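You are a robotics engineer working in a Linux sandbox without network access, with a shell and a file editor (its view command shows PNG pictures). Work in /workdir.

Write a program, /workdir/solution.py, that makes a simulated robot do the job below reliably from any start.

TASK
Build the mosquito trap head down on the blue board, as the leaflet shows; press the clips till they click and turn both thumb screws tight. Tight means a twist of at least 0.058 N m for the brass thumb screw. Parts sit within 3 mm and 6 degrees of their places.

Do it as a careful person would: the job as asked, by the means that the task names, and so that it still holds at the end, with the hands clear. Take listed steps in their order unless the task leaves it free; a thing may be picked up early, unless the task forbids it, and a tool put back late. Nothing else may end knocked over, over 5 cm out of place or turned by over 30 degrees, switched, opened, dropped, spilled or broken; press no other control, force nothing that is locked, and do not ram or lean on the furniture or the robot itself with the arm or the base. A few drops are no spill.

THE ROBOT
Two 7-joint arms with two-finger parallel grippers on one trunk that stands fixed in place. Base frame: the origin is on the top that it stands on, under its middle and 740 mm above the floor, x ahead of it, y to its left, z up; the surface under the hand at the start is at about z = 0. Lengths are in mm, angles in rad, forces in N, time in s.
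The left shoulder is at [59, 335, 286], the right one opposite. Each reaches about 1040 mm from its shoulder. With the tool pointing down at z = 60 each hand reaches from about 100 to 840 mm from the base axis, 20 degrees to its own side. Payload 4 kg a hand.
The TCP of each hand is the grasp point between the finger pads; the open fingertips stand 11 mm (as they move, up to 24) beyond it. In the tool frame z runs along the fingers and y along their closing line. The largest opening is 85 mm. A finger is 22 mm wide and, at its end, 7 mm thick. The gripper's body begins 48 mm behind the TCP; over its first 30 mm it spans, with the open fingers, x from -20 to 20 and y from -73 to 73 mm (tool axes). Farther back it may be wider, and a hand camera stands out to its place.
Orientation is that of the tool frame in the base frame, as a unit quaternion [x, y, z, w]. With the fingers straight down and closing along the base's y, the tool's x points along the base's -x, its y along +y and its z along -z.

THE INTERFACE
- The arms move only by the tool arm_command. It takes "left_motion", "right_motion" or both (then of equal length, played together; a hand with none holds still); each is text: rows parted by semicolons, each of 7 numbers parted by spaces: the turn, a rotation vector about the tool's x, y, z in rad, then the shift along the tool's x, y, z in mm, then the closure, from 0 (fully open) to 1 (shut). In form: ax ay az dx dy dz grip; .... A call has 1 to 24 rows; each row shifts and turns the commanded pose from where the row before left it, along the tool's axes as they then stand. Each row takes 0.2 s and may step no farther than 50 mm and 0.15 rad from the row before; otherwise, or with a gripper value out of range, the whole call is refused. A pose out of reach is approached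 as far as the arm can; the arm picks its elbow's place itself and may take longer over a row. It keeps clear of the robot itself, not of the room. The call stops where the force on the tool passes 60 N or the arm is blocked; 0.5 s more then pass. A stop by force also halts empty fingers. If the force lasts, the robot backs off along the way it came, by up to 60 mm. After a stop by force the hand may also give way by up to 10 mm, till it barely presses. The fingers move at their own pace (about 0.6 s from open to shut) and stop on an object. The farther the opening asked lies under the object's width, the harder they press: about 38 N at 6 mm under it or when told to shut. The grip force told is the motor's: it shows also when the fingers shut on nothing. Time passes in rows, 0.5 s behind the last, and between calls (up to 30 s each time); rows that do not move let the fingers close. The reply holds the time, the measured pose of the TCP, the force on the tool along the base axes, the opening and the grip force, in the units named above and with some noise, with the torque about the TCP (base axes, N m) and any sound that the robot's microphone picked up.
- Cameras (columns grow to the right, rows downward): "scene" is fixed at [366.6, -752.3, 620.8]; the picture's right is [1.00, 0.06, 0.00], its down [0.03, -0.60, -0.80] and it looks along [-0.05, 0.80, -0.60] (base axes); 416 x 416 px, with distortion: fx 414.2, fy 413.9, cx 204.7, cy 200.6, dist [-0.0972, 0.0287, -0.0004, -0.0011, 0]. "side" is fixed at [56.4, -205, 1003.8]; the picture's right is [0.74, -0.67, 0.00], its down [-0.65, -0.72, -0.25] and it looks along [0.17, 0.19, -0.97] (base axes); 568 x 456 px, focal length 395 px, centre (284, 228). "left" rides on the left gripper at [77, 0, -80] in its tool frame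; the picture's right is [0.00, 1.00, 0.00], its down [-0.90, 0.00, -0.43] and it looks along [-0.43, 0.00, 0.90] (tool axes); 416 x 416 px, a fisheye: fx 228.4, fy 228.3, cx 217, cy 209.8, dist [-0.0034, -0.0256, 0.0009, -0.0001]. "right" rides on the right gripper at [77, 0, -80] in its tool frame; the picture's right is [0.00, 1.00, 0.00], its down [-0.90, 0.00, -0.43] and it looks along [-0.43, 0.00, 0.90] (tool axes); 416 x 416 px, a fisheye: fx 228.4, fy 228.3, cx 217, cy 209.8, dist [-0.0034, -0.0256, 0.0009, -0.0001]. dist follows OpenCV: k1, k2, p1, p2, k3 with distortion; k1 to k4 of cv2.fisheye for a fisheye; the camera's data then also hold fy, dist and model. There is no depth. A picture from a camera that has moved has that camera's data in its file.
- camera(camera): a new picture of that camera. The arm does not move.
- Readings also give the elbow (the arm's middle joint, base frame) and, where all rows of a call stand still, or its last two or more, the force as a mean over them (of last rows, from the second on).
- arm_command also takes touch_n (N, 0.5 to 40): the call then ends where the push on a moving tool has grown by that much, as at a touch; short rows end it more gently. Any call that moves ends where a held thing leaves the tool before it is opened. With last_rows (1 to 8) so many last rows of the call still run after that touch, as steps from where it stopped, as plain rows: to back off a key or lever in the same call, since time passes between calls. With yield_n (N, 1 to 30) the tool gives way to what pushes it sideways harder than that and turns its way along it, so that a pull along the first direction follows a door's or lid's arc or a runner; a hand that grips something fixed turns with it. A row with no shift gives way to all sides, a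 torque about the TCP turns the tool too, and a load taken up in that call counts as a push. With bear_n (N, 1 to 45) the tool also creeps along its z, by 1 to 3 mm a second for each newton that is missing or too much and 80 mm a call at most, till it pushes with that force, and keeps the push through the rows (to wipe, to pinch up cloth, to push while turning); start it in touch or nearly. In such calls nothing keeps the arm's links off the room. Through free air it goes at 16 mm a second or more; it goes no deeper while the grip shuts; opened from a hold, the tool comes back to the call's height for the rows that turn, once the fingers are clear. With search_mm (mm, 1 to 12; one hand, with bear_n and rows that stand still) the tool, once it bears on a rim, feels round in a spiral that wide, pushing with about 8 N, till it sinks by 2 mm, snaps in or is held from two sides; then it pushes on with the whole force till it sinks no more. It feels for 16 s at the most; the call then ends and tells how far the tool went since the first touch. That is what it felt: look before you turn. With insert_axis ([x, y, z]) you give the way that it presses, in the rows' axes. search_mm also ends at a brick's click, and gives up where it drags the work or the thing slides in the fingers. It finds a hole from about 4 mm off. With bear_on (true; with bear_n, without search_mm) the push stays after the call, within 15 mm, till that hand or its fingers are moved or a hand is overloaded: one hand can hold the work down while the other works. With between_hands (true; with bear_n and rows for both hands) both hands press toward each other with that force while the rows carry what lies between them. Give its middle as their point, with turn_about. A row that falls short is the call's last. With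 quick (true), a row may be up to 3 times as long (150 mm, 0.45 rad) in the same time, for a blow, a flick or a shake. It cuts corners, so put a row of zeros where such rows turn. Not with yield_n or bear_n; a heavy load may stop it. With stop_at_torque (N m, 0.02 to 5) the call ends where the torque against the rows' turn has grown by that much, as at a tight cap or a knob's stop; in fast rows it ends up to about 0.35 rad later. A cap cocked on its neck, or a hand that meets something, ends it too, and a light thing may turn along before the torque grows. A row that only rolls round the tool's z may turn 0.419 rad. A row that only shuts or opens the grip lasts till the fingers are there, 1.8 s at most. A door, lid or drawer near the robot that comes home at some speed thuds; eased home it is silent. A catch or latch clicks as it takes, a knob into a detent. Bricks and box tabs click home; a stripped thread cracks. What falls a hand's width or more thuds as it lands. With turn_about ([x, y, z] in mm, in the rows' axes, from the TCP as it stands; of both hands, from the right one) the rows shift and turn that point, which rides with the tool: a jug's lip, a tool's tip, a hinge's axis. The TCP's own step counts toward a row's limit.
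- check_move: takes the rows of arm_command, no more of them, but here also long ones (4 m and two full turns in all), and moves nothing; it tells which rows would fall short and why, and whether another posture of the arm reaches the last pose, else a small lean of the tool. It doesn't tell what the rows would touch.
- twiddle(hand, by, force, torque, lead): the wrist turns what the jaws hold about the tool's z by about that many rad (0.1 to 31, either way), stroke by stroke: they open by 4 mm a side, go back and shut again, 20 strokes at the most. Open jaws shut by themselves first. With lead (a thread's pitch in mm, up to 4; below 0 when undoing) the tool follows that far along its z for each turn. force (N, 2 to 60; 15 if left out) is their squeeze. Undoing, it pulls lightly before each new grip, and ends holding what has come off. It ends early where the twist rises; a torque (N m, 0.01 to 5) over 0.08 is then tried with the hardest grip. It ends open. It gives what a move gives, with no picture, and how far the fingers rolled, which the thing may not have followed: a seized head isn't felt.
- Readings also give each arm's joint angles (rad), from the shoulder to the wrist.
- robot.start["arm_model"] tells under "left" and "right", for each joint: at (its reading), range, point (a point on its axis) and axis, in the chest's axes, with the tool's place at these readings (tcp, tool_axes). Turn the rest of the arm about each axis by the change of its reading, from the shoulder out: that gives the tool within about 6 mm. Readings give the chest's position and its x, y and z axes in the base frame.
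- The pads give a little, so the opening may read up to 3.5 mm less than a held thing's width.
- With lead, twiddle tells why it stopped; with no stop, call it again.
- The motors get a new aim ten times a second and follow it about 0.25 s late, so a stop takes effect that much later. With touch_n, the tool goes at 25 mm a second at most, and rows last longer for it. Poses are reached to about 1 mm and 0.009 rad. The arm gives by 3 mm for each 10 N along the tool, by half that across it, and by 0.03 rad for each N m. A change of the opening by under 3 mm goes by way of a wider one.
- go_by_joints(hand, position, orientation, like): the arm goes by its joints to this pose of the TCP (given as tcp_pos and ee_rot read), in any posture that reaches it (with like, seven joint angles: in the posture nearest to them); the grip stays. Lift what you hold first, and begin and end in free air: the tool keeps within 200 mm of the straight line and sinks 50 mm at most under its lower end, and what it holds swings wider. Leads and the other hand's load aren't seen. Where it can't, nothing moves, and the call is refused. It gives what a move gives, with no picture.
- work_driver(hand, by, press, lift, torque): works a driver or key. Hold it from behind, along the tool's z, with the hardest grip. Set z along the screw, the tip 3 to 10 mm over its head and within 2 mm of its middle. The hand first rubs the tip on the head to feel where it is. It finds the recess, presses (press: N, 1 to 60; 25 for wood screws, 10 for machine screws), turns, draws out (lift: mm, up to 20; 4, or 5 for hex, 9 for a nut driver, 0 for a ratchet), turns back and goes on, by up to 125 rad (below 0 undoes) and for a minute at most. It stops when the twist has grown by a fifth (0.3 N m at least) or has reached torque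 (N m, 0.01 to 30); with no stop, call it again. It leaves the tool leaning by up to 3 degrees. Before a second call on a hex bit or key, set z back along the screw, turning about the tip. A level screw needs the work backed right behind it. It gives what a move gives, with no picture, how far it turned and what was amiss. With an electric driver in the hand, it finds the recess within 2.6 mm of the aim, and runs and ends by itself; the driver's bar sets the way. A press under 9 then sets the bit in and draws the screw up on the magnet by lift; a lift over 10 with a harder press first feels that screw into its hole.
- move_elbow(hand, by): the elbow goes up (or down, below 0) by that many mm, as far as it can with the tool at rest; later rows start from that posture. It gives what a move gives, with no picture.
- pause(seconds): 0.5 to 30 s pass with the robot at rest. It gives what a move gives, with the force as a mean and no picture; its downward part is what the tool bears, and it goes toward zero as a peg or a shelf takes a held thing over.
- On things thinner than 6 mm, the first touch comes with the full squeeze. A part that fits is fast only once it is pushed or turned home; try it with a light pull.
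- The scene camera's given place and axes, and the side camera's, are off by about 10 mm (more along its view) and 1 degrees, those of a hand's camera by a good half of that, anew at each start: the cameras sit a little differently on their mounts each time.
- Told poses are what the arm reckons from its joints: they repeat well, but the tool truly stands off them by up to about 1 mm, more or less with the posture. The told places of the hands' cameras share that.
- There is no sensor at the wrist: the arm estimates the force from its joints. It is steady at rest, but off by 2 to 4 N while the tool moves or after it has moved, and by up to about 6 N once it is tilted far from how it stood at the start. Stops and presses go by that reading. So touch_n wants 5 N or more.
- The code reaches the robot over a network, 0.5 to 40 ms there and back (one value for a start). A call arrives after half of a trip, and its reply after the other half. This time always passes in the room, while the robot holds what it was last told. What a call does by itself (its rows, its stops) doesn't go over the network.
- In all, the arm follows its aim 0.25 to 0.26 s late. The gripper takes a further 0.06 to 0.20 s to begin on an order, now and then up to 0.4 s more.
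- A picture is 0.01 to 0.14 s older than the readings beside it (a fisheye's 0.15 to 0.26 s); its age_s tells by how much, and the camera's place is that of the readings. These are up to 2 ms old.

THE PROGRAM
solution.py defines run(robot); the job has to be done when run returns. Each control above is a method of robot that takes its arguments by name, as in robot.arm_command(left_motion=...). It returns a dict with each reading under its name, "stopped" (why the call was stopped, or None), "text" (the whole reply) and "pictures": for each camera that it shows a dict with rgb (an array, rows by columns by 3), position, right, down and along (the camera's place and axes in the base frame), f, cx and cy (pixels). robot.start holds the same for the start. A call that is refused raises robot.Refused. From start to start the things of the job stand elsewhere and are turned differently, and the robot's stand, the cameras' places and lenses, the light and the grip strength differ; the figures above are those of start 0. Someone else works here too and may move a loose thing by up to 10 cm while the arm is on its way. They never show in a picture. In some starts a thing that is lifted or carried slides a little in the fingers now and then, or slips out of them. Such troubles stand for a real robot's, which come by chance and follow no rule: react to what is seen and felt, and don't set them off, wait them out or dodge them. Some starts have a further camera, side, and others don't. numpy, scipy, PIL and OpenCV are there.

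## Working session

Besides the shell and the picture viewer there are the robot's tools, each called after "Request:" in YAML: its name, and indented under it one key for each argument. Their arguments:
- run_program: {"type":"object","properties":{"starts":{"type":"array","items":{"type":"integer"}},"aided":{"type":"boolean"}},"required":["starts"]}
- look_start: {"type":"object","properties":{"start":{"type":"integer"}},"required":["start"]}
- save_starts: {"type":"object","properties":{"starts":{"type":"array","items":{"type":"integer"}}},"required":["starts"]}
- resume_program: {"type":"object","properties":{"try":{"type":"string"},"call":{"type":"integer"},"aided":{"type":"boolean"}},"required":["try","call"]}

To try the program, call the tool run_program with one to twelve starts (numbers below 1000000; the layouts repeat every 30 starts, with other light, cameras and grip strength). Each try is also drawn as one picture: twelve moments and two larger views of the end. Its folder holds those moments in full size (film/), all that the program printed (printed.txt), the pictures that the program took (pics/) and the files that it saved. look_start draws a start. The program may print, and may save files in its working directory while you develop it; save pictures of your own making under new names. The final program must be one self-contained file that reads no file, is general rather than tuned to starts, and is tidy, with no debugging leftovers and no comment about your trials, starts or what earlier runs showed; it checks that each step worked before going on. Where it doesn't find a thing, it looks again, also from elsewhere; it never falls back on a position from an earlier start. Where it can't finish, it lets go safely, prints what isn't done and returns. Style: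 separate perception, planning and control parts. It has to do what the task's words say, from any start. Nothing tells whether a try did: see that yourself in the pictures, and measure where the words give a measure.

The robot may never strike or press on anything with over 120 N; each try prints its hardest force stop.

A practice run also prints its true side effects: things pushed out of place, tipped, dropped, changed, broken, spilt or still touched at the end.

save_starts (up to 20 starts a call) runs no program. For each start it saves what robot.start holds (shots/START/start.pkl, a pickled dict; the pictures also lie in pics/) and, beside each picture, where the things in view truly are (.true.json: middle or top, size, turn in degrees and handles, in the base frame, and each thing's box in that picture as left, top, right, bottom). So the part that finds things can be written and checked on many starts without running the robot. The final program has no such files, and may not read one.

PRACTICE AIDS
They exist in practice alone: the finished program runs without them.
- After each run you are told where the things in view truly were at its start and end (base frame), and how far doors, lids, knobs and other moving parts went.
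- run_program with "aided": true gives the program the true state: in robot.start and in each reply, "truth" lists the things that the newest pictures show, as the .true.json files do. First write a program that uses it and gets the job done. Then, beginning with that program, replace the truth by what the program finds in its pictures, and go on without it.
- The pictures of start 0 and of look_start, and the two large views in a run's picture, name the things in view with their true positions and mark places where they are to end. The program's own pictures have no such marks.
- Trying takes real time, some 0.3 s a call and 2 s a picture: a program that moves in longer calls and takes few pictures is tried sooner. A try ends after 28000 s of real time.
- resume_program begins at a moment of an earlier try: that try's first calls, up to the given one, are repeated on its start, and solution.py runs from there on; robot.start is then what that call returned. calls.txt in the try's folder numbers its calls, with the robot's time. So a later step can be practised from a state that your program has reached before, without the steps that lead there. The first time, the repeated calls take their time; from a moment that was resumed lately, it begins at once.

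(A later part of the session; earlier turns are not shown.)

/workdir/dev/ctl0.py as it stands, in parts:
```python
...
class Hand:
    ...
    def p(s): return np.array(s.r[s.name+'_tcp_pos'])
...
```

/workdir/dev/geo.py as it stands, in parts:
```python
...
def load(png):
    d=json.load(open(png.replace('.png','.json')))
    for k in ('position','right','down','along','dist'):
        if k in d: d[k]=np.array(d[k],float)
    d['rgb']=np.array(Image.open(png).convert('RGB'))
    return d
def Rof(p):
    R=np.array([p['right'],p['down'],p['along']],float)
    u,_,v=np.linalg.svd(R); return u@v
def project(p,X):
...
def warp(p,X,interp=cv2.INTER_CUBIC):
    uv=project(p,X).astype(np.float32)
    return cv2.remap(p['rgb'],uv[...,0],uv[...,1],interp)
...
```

```bash
cd /workdir && cat runs/004_start0/printed.txt | cut -c1-130 | head -70; ls runs/004_start0/pics/*.png | wc -l; cat > dev/mont.py <<'EOF'
import sys,glob
from geo import *
def virt(p,at,half,n=540):
    "pinhole view from the same camera place, aimed at the point"
    at=np.array(at,float); a=at-p['position']; d=np.linalg.norm(a); a/=d
    r=np.array(p['right'])-a*np.dot(p['right'],a); r/=np.linalg.norm(r); dn=np.cross(a,r)
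    t=np.linspace(-half,half,n)
    X=at-t[:,None,None]*dn-t[None,:,None]*r
    return warp(p,X)
def grid(ims,nc=3):
    ims=list(ims)
    while len(ims)%nc: ims.append(ims[0]*0)
    return np.vstack([np.hstack(ims[i:i+nc]) for i in range(0,len(ims),nc)])
if __name__=='__main__':
    fs=[f for f in sorted(glob.glob('../runs/004_start0/pics/*.png')) if '/000_' not in f]
    T=[('head',[280,-78,40],6,75),('cell',[248,152,22],6,35),('disc',[330,169,22],5,45),('posts',[265,255,35],5,55),('fan',[360,312,22],5,42),('housing',[445,212,35],5,78),('dome',[470,42,28],5,32),('screws',[475,-43,35],5,50),('cage',[435,-178,50],5,85),('plate',[435,-321,22],5,72),('feet',[290,-350,20],5,70),('cover',[280,-238,35],5,75)]
    i=0
    for n,at,k,h in T:
        Image.fromarray(grid([virt(load(f),at,h) for f in fs[i:i+k]])).save(f'../p_{n}.png'); print(n,[f[-13:] for f in fs[i:i+k]]); i+=k
EOF
cd dev; python3 mont.py
```

```text
right go [ 400. -420.  300.] err [ 0.2 -0.3  0.2] [ 0.11 -0.11  0.  ] F [-1.4  2.1  0.9] w 85.1 t 2.5 None []
== head
left go [431.8 157.7 278.3] err [0. 0. 0.] [0. 0. 0.] F [-0.8 -0.9 -0.7] w 85.1 t 3.2 None []
left go [315.1 -78.   89.7] err [ 0.8 -0.5  0.9] [ 0.   -0.11  0.  ] F [-1.2  0.8 -1.6] w 85.1 t 6.2 None []
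left go [292.5 -78.  100.5] err [-0.5 -0.3 -1. ] [0.11 0.   0.23] F [-0.9 -0.8  0.9] w 85.1 t 8.3 None []
left go [280.  -65.5 100.5] err [0.9 0.7 0.2] [-0.32  0.32  0.08] F [ 0.2 -1.2  0.6] w 85.1 t 11.2 None []
left go [267.5 -78.  100.5] err [-0.8 -0.8  0.7] [ 0.11 -0.   -0.34] F [-0.5  0.9  0.6] w 85.1 t 14.1 None []
left go [244.9 -78.   89.7] err [ 0.5  0.4 -0.6] [-0.22  0.11 -0.05] F [ 0.4 -2.2  0.6] w 85.1 t 15.6 None []
left go [295.3 -78.  117. ] err [-0.7  0.3  0.5] [ 0.24 -0.3   0.08] F [-1.8  0.6 -1.3] w 85.1 t 17.3 None []
== cell
left go [294.6 -77.7 160. ] err [0.6 0.3 0.1] [-0.08 -0.11  0.24] F [-0.7 -0.2 -1.4] w 85.1 t 18.2 None []
left go [212.9 152.   64.7] err [ 15.8 -41.6  17.6] [ 0.16  7.45 -0.2 ] F [ 0.5 -2.1  0.4] w 85.1 t 20.5 None []
left go [231.2 152.   76.4] err [-0.7  0.7 -0.1] [-0.11 -0.23  0.11] F [-1.3 -1.1  0.1] w 85.1 t 21.8 None []
left go [248.  168.8  76.4] err [ 0.4 -0.5 -0.3] [ 0.    0.16 -0.4 ] F [-1.1 -0.7 -0.4] w 85.1 t 24.8 None []
left go [264.8 152.   76.4] err [0.5 0.4 0.2] [-0.23  0.    0.34] F [-1.9  0.5 -0.9] w 85.1 t 27.6 None []
left go [283.1 152.   64.7] err [-0.7  0.1 -0. ] [ 0.31  0.14 -0.19] F [-1.9  0.  -0.1] w 85.1 t 29.0 None []
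left go [239.2 152.   94.4] err [ 2.3 -0.2 -1.4] [0.3  1.79 0.39] F [-1.7 -1.   0.4] w 85.1 t 30.9 None []
== disc
left go [241.5 151.8 160. ] err [ 0.4  0.3 -0.6] [-0.57 -0.12 -0.07] F [-0.3 -0.6  0.5] w 85.1 t 32.0 None []
left go [365.1 169.   64.7] err [-0.8  0.  -0.6] [-0.14  0.62 -0.09] F [-1.8  0.8  0.3] w 85.1 t 33.5 None []
left go [346.8 169.   76.4] err [ 0.3 -0.1 -0. ] [ 0.34 -0.34 -0.34] F [-0.9 -0.5  0. ] w 85.1 t 34.9 None []
left go [330.  185.8  76.4] err [-0.2 -0.3  0.6] [-0.16  0.    0.16] F [ 0.1 -0.9  0.4] w 85.1 t 37.8 None []
left go [330.  204.1  64.7] err [ 0.7  0.1 -0. ] [0.06 0.18 0.04] F [-1.  -1.5  0.3] w 85.1 t 39.1 None []
left go [330.  160.2  94.4] err [0.1 0.1 0.1] [-0.13 -0.28  0.29] F [-0.5 -0.4 -1.7] w 85.1 t 40.8 None []
== posts
left go [330.1 160.3 160. ] err [-0.2 -0.4  0.2] [ 0.08  0.12 -0.31] F [-0.7  0.6  0.3] w 85.1 t 41.7 None []
left go [265.  290.1  79.7] err [-0.4 -0.4 -0.5] [-0.33 -0.1  -0.06] F [-0.9 -1.4  0.7] w 85.1 t 43.6 None []
left go [265.  271.8  91.4] err [  2.   21.3 -10.5] [-23.75  -0.57  -0.98] F [ 0.7 -0.9 -1.1] w 85.1 t 45.4 stopped in row 1 (left
left go [281.8 255.   91.4] err [ 0.  -0.2 -0.5] [0.   0.11 0.23] F [ 0.5  0.4 -0.3] w 85.1 t 48.3 None []
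left go [300.1 255.   79.7] err [-0.2 -0.2  0.6] [-0.11  0.01  0.03] F [-1.3  1.  -0.3] w 85.1 t 49.6 None []
left go [256.2 255.  109.4] err [12.4 -0.4 -6.8] [ 0.  10.3  0. ] F [-0.2  0.3 -0.3] w 85.1 t 51.4 None []
== fan
left go [268.6 254.6 160. ] err [-0.3  0.3  0.6] [-0.11 -0.11 -0.  ] F [ 0.8 -1.6  0.3] w 85.1 t 52.3 None []
left go [395.1 312.   66.7] err [ 0.9 -0.3 -0.5] [ 0.22  0.25 -0.05] F [-1.3  0.6 -1.3] w 85.1 t 54.0 None []
left go [374.6 312.   77.9] err [-0.2 -0.2  0.4] [ 0.11  0.   -0.23] F [-0.8 -0.9 -0.5] w 85.1 t 55.4 None []
left go [360.  326.6  77.9] err [ 0.1 -0.   0.5] [0.   0.   0.16] F [-0.7 -0.6 -0.1] w 85.1 t 58.4 None []
left go [360.  347.1  66.7] err [ -0.6 -12.8   7.3] [16.4  -0.26 -0.78] F [-0.4 -0.9  0. ] w 85.1 t 60.3 stopped in row 3 (left ha
left go [360.  300.   95.2] err [ 0.  -0.1  0.5] [-0.13 -0.42  0.11] F [-0.3 -0.1 -0.5] w 85.1 t 61.4 None []
== housing
left go [360.  299.9 160. ] err [ 0.1 -0.1 -0.6] [-0.09  0.09 -0.07] F [-0.8  0.9 -0.4] w 85.1 t 62.3 None []
left go [445.  247.1  89.7] err [-3.   2.2  3.4] [ 2.48  0.04 -0.18] F [-0.9 -0.5 -0.2] w 85.1 t 65.0 stopped in row 6 (left hand)
left go [445.  224.5 100.5] err [ 0.3  0.  -0.3] [0.24 0.08 0.08] F [-0.6 -0.1 -0.9] w 85.1 t 66.1 None []
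left go [457.5 212.  100.5] err [ 0.5 -0.5 -0.1] [-0.23 -0.11 -0.11] F [-1.4 -0.4 -0.5] w 85.1 t 69.0 None []
left go [480.1 212.   89.7] err [-1.6  0.4  0.9] [-0.36  0.25 -0.04] F [-1.7  0.7 -0.2] w 85.1 t 70.4 None []
left go [429.7 212.  117. ] err [ 1.4 -0.5 -0.5] [ 0.36 -0.29 -0.07] F [-0.1 -0.7  0. ] w 85.1 t 72.2 None []
== dome
left go [431.1 211.5 160. ] err [-1.1 -0.1 -0.3] [ 0.11 -0.    0.02] F [ 0.1 -1.5 -0.1] w 85.1 t 73.1 None []
left go [505.1  42.   72.7] err [ 0.7 -0.6  0.2] [-0.05  0.25 -0.22] F [-1.2  0.8 -0.3] w 85.1 t 74.9 None []
left go [486.8  42.   84.4] err [ 0.4  0.9 -0. ] [ 0.23 -0.46  0.34] F [-1.3 -0.2 -0.9] w 85.1 t 76.2 None []
left go [470.   58.8  84.4] err [-0.8 -0.1 -0.7] [-0.08  0.24  0.16] F [ 0.1 -0.2 -0.9] w 85.1 t 79.1 None []
left go [470.   77.1  72.7] err [ 0.  -0.9  0.6] [ 0.08 -0.23 -0.28] F [-0.3 -0.9 -0.1] w 85.1 t 80.4 None []
left go [470.   33.2 102.4] err [ 0.5  1.2 -0.3] [-0.3   0.05  0.25] F [-0.3 -0.4  0.1] w 85.1 t 82.2 None []
left go [400. 300. 300.] err [1.4 0.  0.9] [-0.11  0.   -0.23] F [-0.3 -0.5  0. ] w 85.1 t 85.3 None []
== screws
right go [ 400.2 -420.3  300.2] err [-0.9  0.4  0.3] [0. 0. 0.] F [0.4 1.3 0.7] w 85.1 t 86.8 None []
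right go [510.1 -43.   82.7] err [ 0.   0.6 -0.5] [-0.06  0.01  0.25] F [-1.   2.2 -0.3] w 85.1 t 89.9 None []
right go [491.8 -43.   94.4] err [ 0.2 -0.6 -0.3] [ 0.    0.   -0.23] F [-0.7 -0.1 -0.8] w 85.1 t 91.2 None []
right go [475.  -59.8  94.4] err [0.  0.3 0.5] [-0.    0.16 -0.32] F [-1.8  2.  -0.2] w 85.1 t 94.1 None []
right go [475.  -78.1  82.7] err [-0.2 -0.2 -0.5] [-0.08 -0.07  0.32] F [-0.2 -0.6 -0.5] w 85.1 t 95.5 None []
right go [475.  -34.2 112.4] err [ 1.  -0.1  0.2] [ 0.06 -0.19 -0.22] F [-0.2  0.7  1.8] w 85.1 t 97.3 None []
== cage
right go [476.  -34.3 160. ] err [-0.9 -0.5  0.3] [-0.01  0.01  0.08] F [-1.3  1.2 -0.1] w 85.1 t 98.2 None []
right go [ 435.  -213.1  109.7] err [ 0.3  1.2 -0.4] [0.18 0.18 0.29] F [-1.1  1.9 -0.1] w 85.1 t 100.1 None []
right go [ 435.  -190.5  120.5] err [ 0.7 -0.6  0.2] [-0.08 -0.24 -0.16] F [-0.6  1.4 -0.2] w 85.1 t 101.6 None []
right go [ 447.5 -178.   120.5] err [ 0.3 -0.3  0. ] [0.   0.11 0.11] F [-1.5  0.5  0.3] w 85.1 t 104.5 None []
right go [ 470.1 -178.   109.7] err [-0.8  0.5  0.1] [ 0.09  0.14 -0.14] F [-3.   1.3 -0.7] w 85.1 t 105.8 None []
right go [ 419.7 -178.   137. ] err [ 0.4  0.  -0.4] [-0.37 -0.17  0.18] F [-0.5  0.4  0.5] w 85.1 t 107.5 None []
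== plate
right go [ 420.1 -178.   160. ] err [-0.7 -0.4  0.6] [0.1  0.11 0.13] F [-0.9  1.1 -1.3] w 85.1 t 108.2 None []
right go [ 470.1 -321.    79.7] err [-0.3  0.3 -1. ] [ 0.37  0.01 -0.44] F [-0.9  3.2  0.2] w 85.1 t 109.9 None []
66
head ['/005_left.png', '/007_left.png', '/009_left.png', '/012_left.png', '/014_left.png', '/016_left.png']
cell ['/020_left.png', '/022_left.png', '/024_left.png', '/027_left.png', '/029_left.png', '/031_left.png']
disc ['/035_left.png', '/037_left.png', '/039_left.png', '/042_left.png', '/044_left.png']
posts ['/047_left.png', '/050_left.png', '/052_left.png', '/054_left.png', '/057_left.png']
fan ['/060_left.png', '/062_left.png', '/065_left.png', '/067_left.png', '/069_left.png']
housing ['/073_left.png', '/075_left.png', '/077_left.png', '/080_left.png', '/082_left.png']
dome ['/085_left.png', '/088_left.png', '/090_left.png', '/092_left.png', '/095_left.png']
screws ['100_right.png', '102_right.png', '104_right.png', '107_right.png', '109_right.png']
cage ['112_right.png', '115_right.png', '117_right.png', '119_right.png', '122_right.png']
plate ['125_right.png', '127_right.png', '130_right.png', '132_right.png', '134_right.png']
feet ['137_right.png', '140_right.png', '142_right.png', '144_right.png', '146_right.png']
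cover ['150_right.png', '152_right.png', '154_right.png', '157_right.png', '159_right.png']
```

View /workdir/p_head.png

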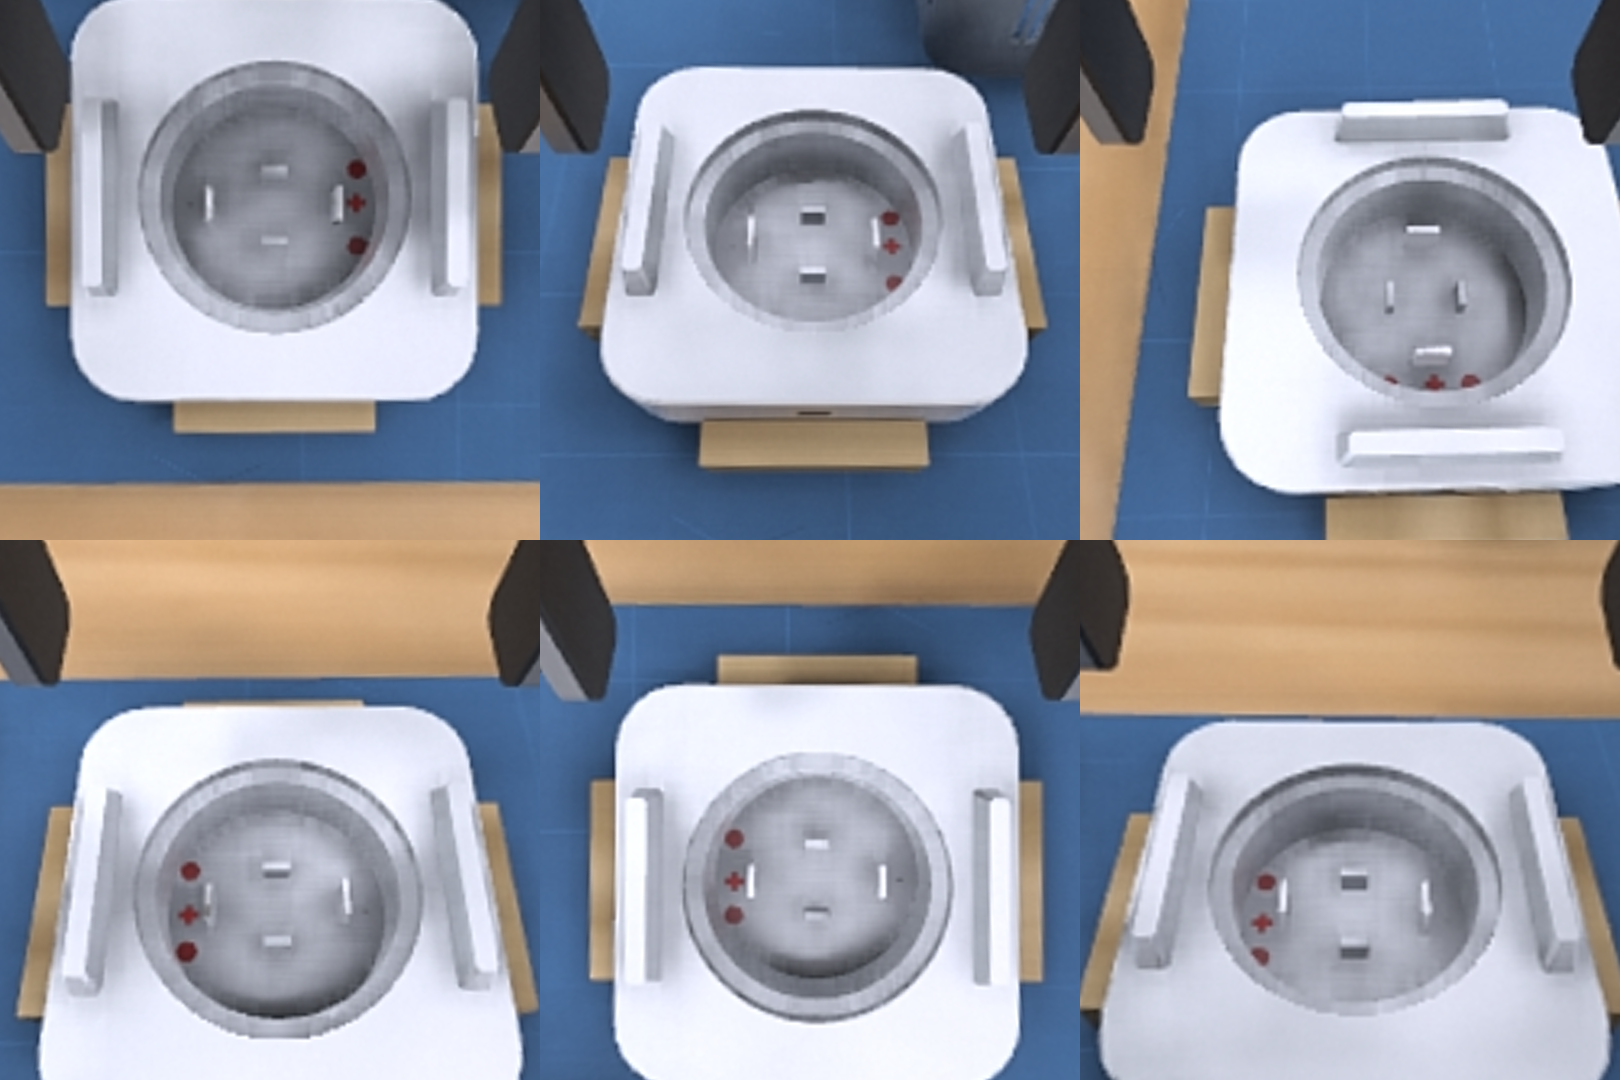

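View /workdir/p_cell.png

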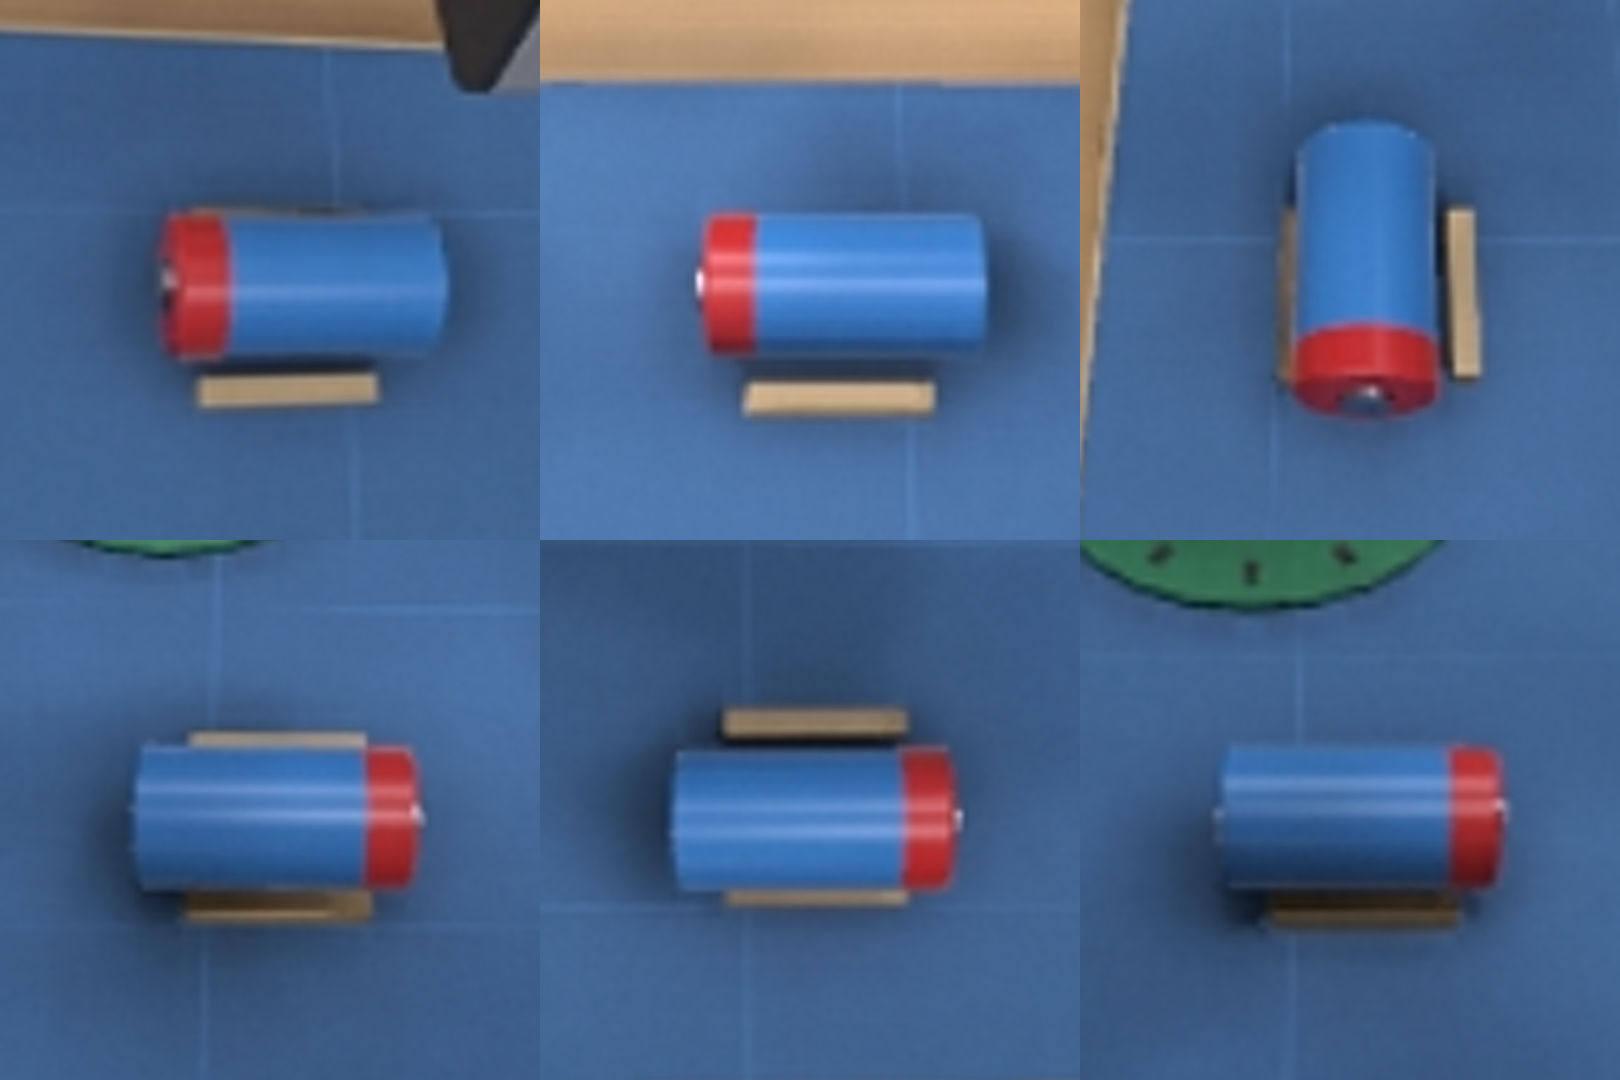

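View /workdir/p_housing.png

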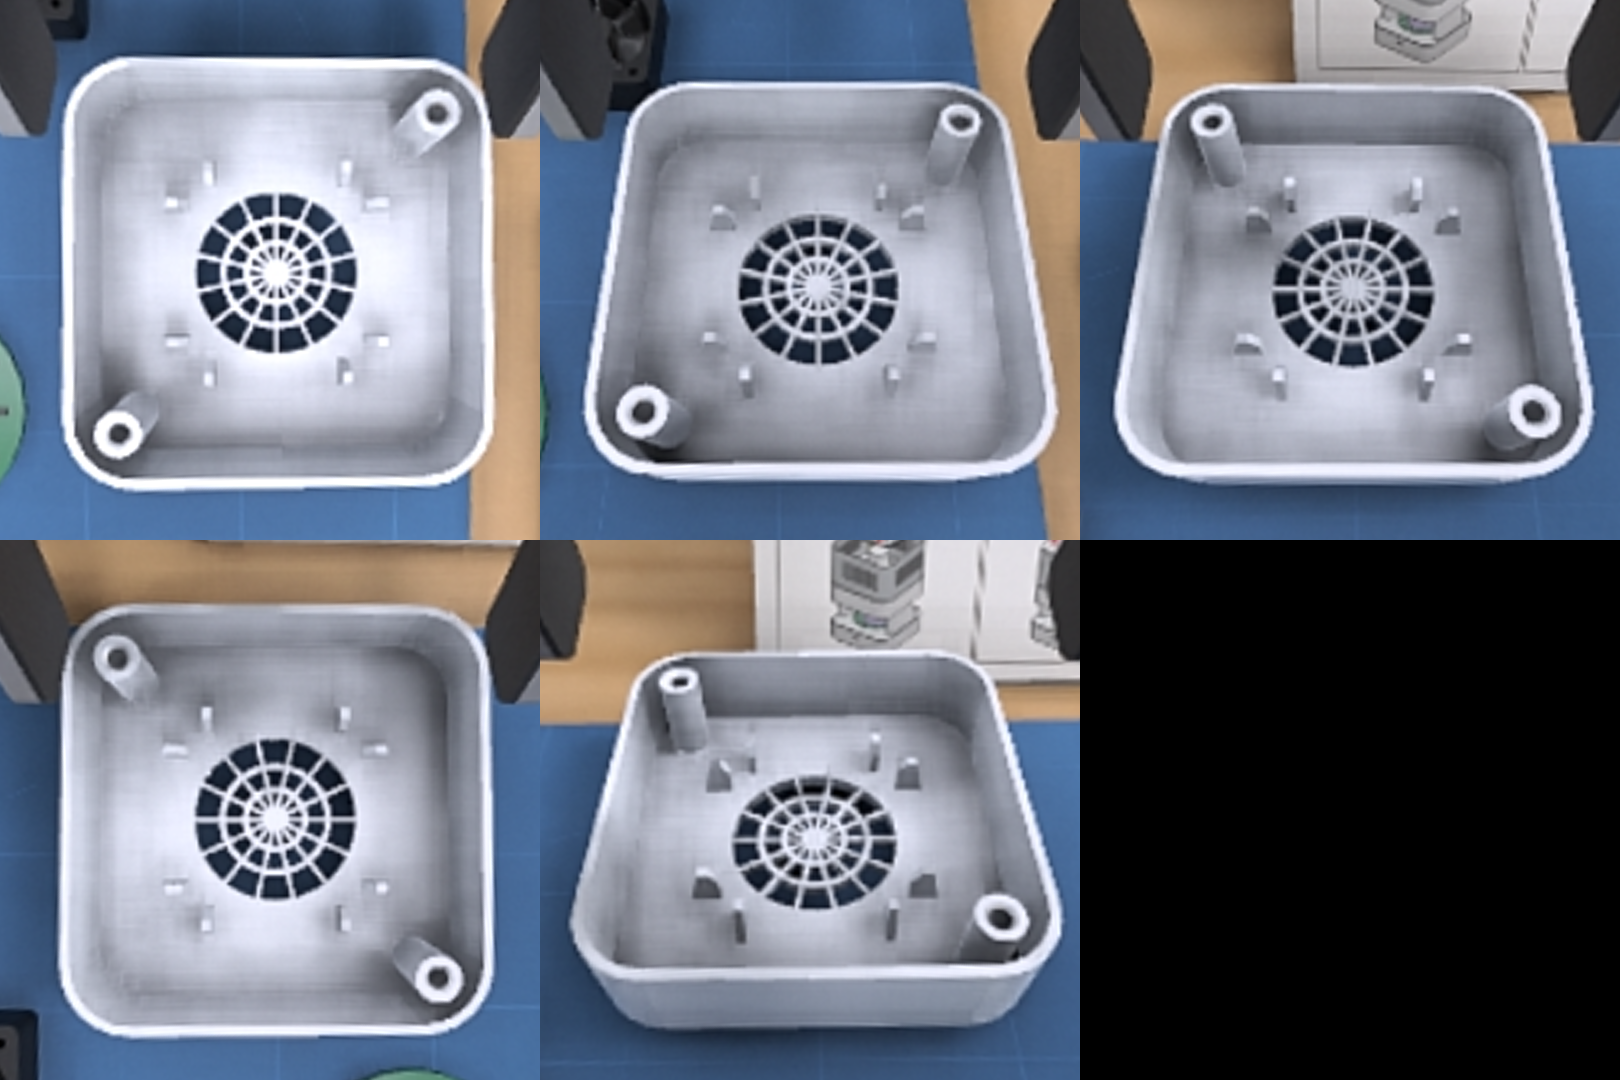

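```bash
cd /workdir && python3 -c "
from PIL import Image
import numpy as np
def pick(n,idx):
    a=np.array(Image.open(f'p_{n}.png')); return np.hstack([a[i//3*540:i//3*540+540,i%3*540:i%3*540+540] for i in idx])
Image.fromarray(np.vstack([pick('disc',[0,1,4]),pick('posts',[0,2,4]),pick('fan',[0,1,4]),pick('dome',[0,1,4])])).resize((1140,1520),Image.LANCZOS).save('v0.png')
Image.fromarray(np.vstack([pick('screws',[0,2,4]),pick('cage',[0,2,4]),pick('plate',[0,1,4]),pick('feet',[0,2,4]),pick('cover',[0,1,4])])).resize((1140,1900),Image.LANCZOS).save('v1.png')
"; grep -A1 stopped runs/004_start0/printed.txt | cut -c100-600
```

```text
1 t 45.4 stopped in row 1 (left hand): the arm was blocked (upper arm on something outside); the commanded pose is now the measured one []
None []

 60.3 stopped in row 3 (left hand): the arm was blocked (upper arm on something outside); the commanded pose is now the measured one []
.4 None []

.0 stopped in row 6 (left hand): the arm was blocked (upper arm on something outside); the commanded pose is now the measured one []
None []
```

View /workdir/v0.png

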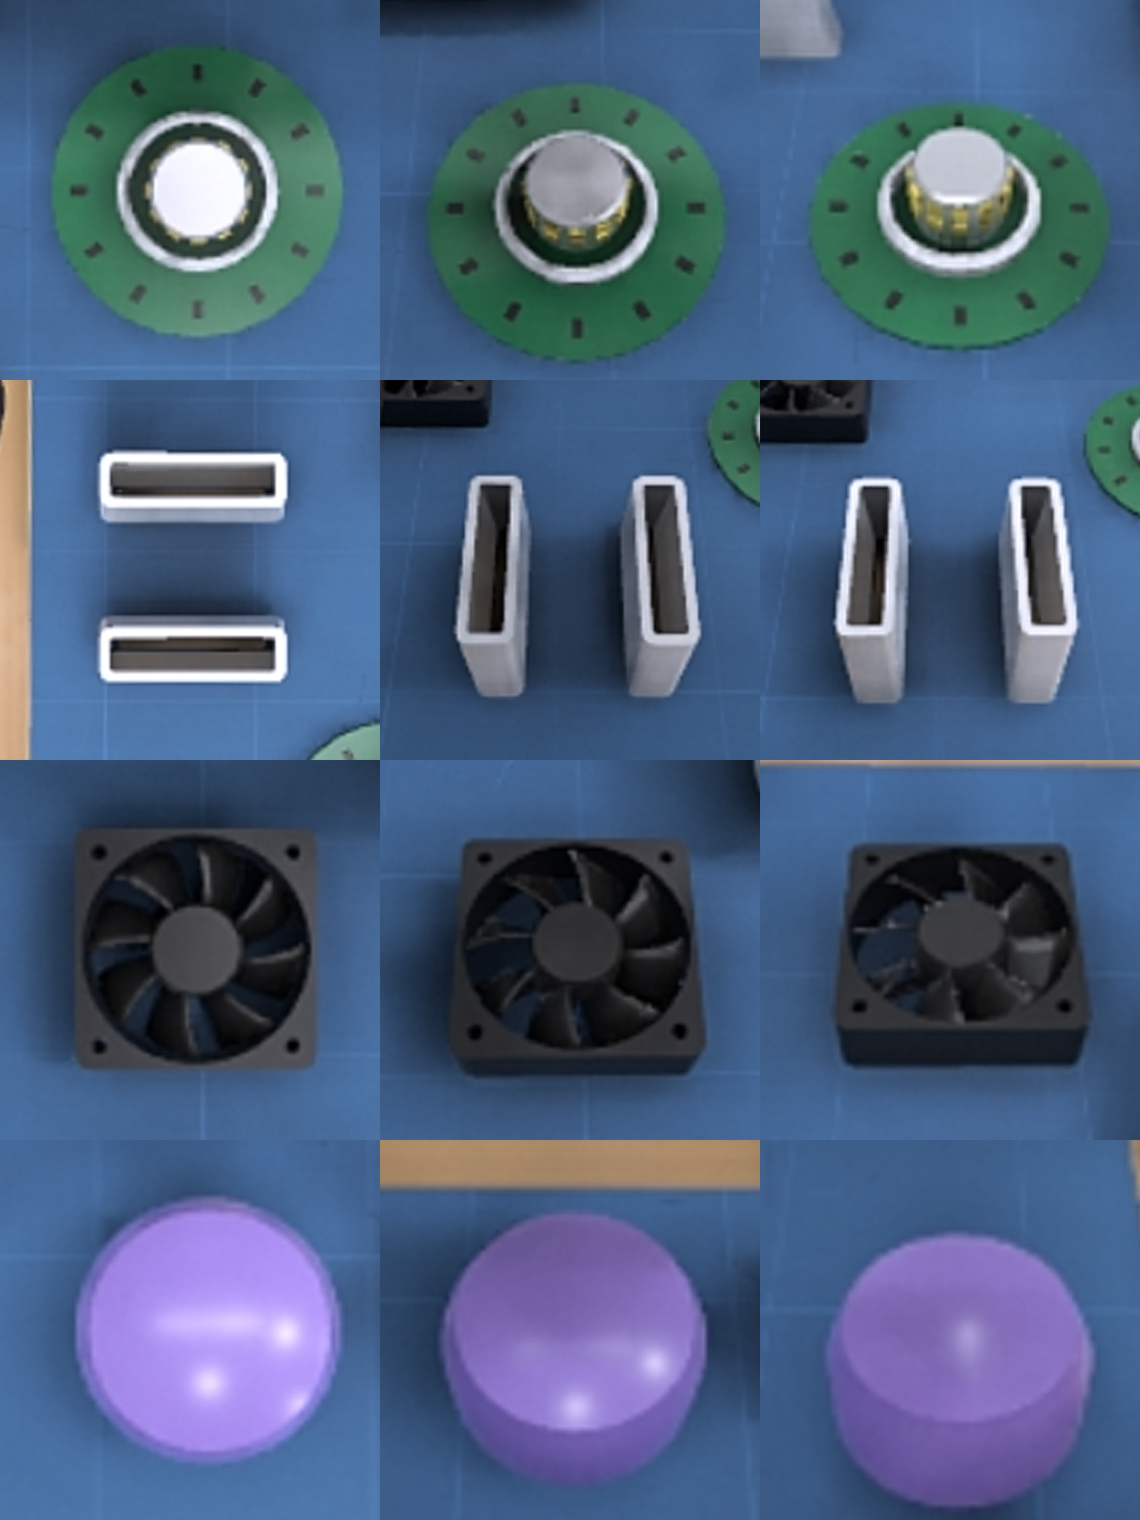

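View /workdir/v1.png

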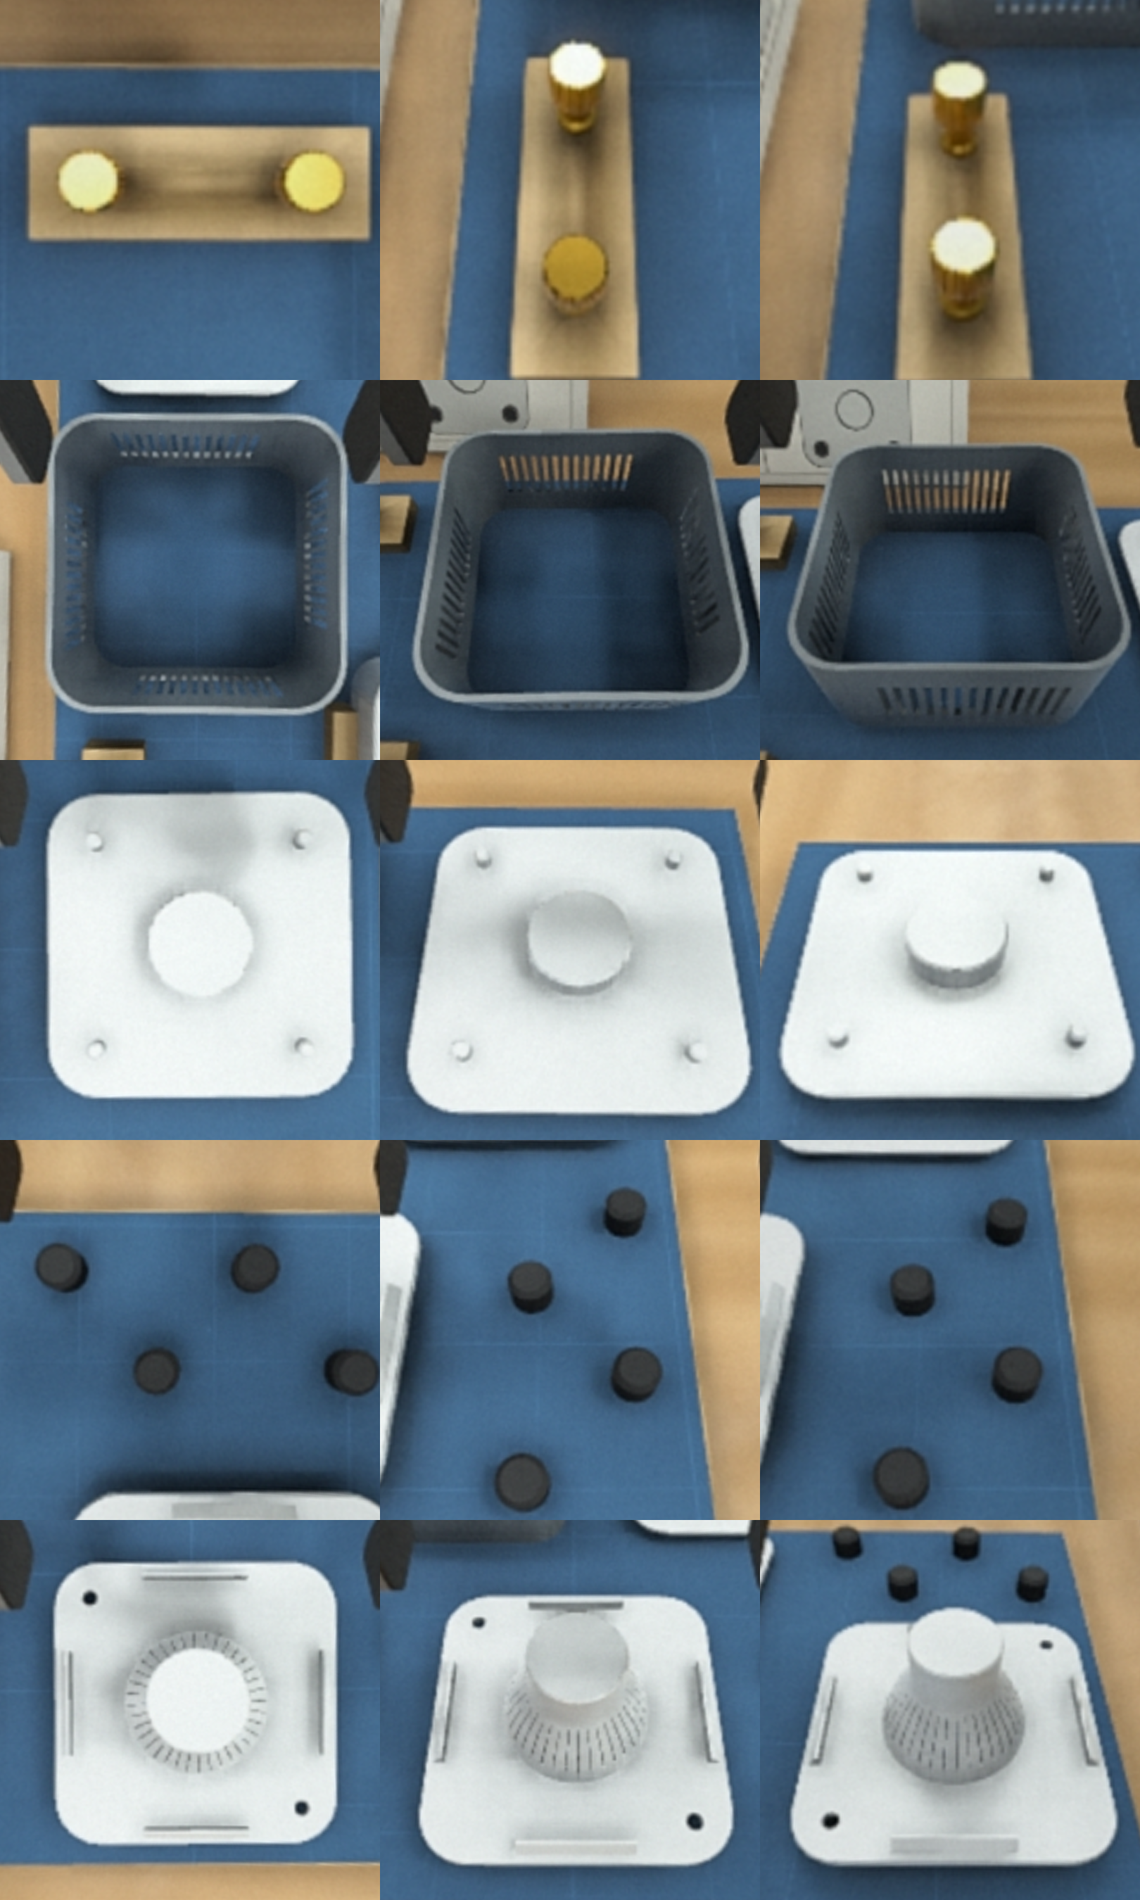

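```bash
cd /workdir/dev && cat > ba.py <<'EOF'
"offline bundle adjustment: camera mount + part dimensions"
import glob,sys
from geo import *
from scipy.spatial.transform import Rotation as Rot
from scipy.optimize import least_squares
from scipy.ndimage import map_coordinates, gaussian_filter
def circle(r,z,c=(0,0),n=48):
    a=(np.arange(n)+.5)*2*np.pi/n; N=np.c_[np.cos(a),np.sin(a),0*a]
    return N*r+[c[0],c[1],z],N
def rrect(hx,hy,r,z,n=14,m=4,c=(0,0)):
    P=[];N=[]
    for k in range(4):
        a=k*np.pi/2; u=np.array([np.cos(a),np.sin(a),0]); v=np.array([-np.sin(a),np.cos(a),0])
        h,w=(hx,hy) if k%2==0 else (hy,hx)
        for t in (np.arange(n)+.5)/n*2-1: P.append(u*h+v*t*(w-r)); N.append(u)
        for t in (np.arange(m)+.5)/m*np.pi/2:
            d=u*np.cos(t)+v*np.sin(t); P.append(u*(h-r)+v*(w-r)+d*r); N.append(d)
    return np.array(P)+[c[0],c[1],z],np.array(N)
def corrected(p,m):
    q=dict(p); R=Rof(p); q['position']=p['position']+m[:3]@R
    R2=Rot.from_rotvec(m[3:6]/200).as_matrix()@R
    q['right'],q['down'],q['along']=R2
    if len(m)>6: q['f']=p['f']+m[6];q['fy']=p['fy']+m[6]
    return q
def measure(p,P,N,reach,pol=0):
    uv=project(p,P); T=np.cross([0,0,1],N); t=project(p,P+T*.1)-uv; n=np.c_[t[:,1],-t[:,0]]; n/=np.linalg.norm(n,axis=1,keepdims=True)
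    n*=np.sign(((project(p,P+N*.1)-uv)*n).sum(1))[:,None]
    s=np.arange(-reach,reach+.01,.25); Q=uv[:,None]+s[None,:,None]*n[:,None]
    im=p.setdefault('sm',cv2.GaussianBlur(p['rgb'].astype(np.float32),(0,0),.6))
    f=lambda Q: cv2.remap(im,Q[...,0].astype(np.float32),Q[...,1].astype(np.float32),cv2.INTER_CUBIC)
    d=f(Q+.5*n[:,None])-f(Q-.5*n[:,None])
    g=np.linalg.norm(d,axis=2)
    if pol: g=g*(d.sum(2)*pol<0)
    k=g.argmax(1); ok=(k>0)&(k<len(s)-1)&(g.max(1)>8); k=np.clip(k,1,len(s)-2); i=np.arange(len(k))
    a,b,c=g[i,k-1],g[i,k],g[i,k+1]; o=s[k]+.25*.5*(a-c)/(a-2*b+c-1e-9)
    return uv+n*o[:,None],n,ok
def solve(models,views,m0,reaches,fixm=False,pri=None):
    "models: name->(param dict, fn->list of (P,N,pol)); views: list of (pic,[names])"
    keys=[(n,k) for n in models for k in models[n][0]]
    x=np.r_[m0,[models[n][0][k] for n,k in keys]]; nm=len(m0); x0=x.copy()
    def build(x):
        D={n:{} for n in models}
        for (n,k),v in zip(keys,x[nm:]): D[n][k]=v
        return D,{n:models[n][1](**D[n]) for n in models}
    for reach in reaches:
        D,C=build(x); obs=[]
        for p,names in views:
            q=corrected(p,x[:nm])
            obs.append([(n,j,*measure(q,P,N,reach,pol)) for n in names for j,(P,N,pol) in enumerate(C[n])]); p['sm']=q['sm']
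        def res(x):
            D,C=build(x); out=[]
            for (p,_),ob in zip(views,obs):
                q=corrected(p,x[:nm])
                for n,j,uv,nn,ok in ob: out.append(((project(q,C[n][j][0])-uv)*nn).sum(1)[ok])
            out.append((x-x0)*.05); out.append((x-x0)[:nm]*(100 if fixm else 0))
            return np.concatenate(out)
        r=least_squares(res,x,loss='cauchy',f_scale=max(.35,reach/5),max_nfev=8); x=r.x
    D,C=build(x)
    print('mount',np.round(x[:nm],2),'med',np.median(abs(r.fun)).round(3))
    for n in D: print(n,{k:round(float(v),2) for k,v in D[n].items()})
    return x[:nm],D,C
def pics(run,nums):
    return [load(glob.glob(f'../runs/{run}/pics/{i:03d}_*.png')[0]) for i in nums]
def draw(p,m,curves,at,half,n=540):
    q=corrected(p,m); at=np.array(at,float); a=at-q['position']; d=np.linalg.norm(a); a/=d
    r=np.array(q['right'])-a*np.dot(q['right'],a); r/=np.linalg.norm(r); dn=np.cross(a,r)
    t=np.linspace(-half,half,n); im=warp(q,at-t[:,None,None]*dn-t[None,:,None]*r).copy()
    for P,N,_ in curves:
        v=P-q['position']; v=v/(v@a)[:,None]*d
        for u,w in zip(-v@r,-v@dn): cv2.circle(im,(int(round((u/half+1)/2*(n-1))),int(round((w/half+1)/2*(n-1)))),1,(255,0,0),-1)
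    return im
EOF
cat > ba1.py <<'EOF'
from ba import *
from mont import grid
R='004_start0'
M={'head':(dict(x=280,y=-75,z=42,r=16,h=55,rc=36.5),lambda x,y,z,r,h,rc:[(*rrect(h,h,r,z,c=(x,y)),1),(*circle(rc,z,(x,y)),-1)]),
 'housing':(dict(x=445,y=212,z=50,r=16,h=55),lambda x,y,z,r,h:[(*rrect(h,h,r,z,c=(x,y)),1)]),
 'disc':(dict(x=330,y=169,z=13.6,r=36),lambda x,y,z,r:[(*circle(r,z,(x,y)),0)])}
V=[(p,['head']) for p in pics(R,[5,7,9,12,14,16])]+[(p,['housing']) for p in pics(R,[73,75,77,80,82])]+[(p,['disc']) for p in pics(R,[35,37,39,42,44])]
m,D,C=solve(M,V,np.zeros(6),[12,8,5,3,2,1.5])
np.save('mL.npy',m)
for n in M: M[n]=(D[n],M[n][1])
solve(M,V,np.r_[m,0],[1.5,1.5])
M={'cage':(dict(x=435,y=-178,z=70,r=16,h=55),lambda x,y,z,r,h:[(*rrect(h,h,r,z,c=(x,y)),1)]),
'plate':(dict(x=435,y=-321,z=19,r=16,h=55),lambda x,y,z,r,h:[(*rrect(h,h,r,z,c=(x,y)),1)]),
'cover':(dict(x=280,y=-238,z=21,r=16,h=55),lambda x,y,z,r,h:[(*rrect(h,h,r,z,c=(x,y)),1)])}
V=[(p,['cage']) for p in pics(R,[112,115,117,119,122])]+[(p,['plate']) for p in pics(R,[125,127,130,132,134])]+[(p,['cover']) for p in pics(R,[150,152,154,157,159])]
m,D,C=solve(M,V,np.zeros(6),[12,8,5,3,2,1.5])
np.save('mR.npy',m)
EOF
time python3 ba1.py
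```

```text
mount [ 3.87  1.21 -1.03 -0.13  2.62  0.53] med 0.324
head {'x': 279.56, 'y': -77.7, 'z': 39.79, 'r': -1.16, 'h': 56.74, 'rc': 44.52}
housing {'x': 445.67, 'y': 212.3, 'z': 49.46, 'r': 18.8, 'h': 57.05}
disc {'x': 330.63, 'y': 169.07, 'z': 14.56, 'r': 36.76}
mount [ 3.78  0.75  1.27  0.31  2.58  0.5  -2.63] med 0.311
head {'x': 279.55, 'y': -77.68, 'z': 39.91, 'r': -1.22, 'h': 56.6, 'rc': 44.65}
housing {'x': 445.68, 'y': 212.24, 'z': 49.41, 'r': 18.63, 'h': 56.93}
disc {'x': 330.63, 'y': 168.95, 'z': 14.28, 'r': 36.62}
mount [ 4.36  1.05 -0.93 -2.6   1.35 -0.11] med 0.325
cage {'x': 435.74, 'y': -178.06, 'z': 72.47, 'r': 18.96, 'h': 59.01}
plate {'x': 435.3, 'y': -321.68, 'z': 18.96, 'r': 19.49, 'h': 59.19}
cover {'x': 281.22, 'y': -237.54, 'z': 25.16, 'r': 18.98, 'h': 59.29}
real	0m3.936s
user	0m7.221s
sys	0m0.112s
```

```bash
cd /workdir/dev && cat >> ba1.py <<'EOF'
ims=[draw(p,m,C[n[0]],[D[n[0]][k] for k in 'xyz'],80) for p,n in V[0:3]+V[5:8]]
Image.fromarray(grid(ims)).resize((1215,810),Image.LANCZOS).save('../v.png')
EOF
python3 ba1.py >/dev/null
```

```text
(no output)
```

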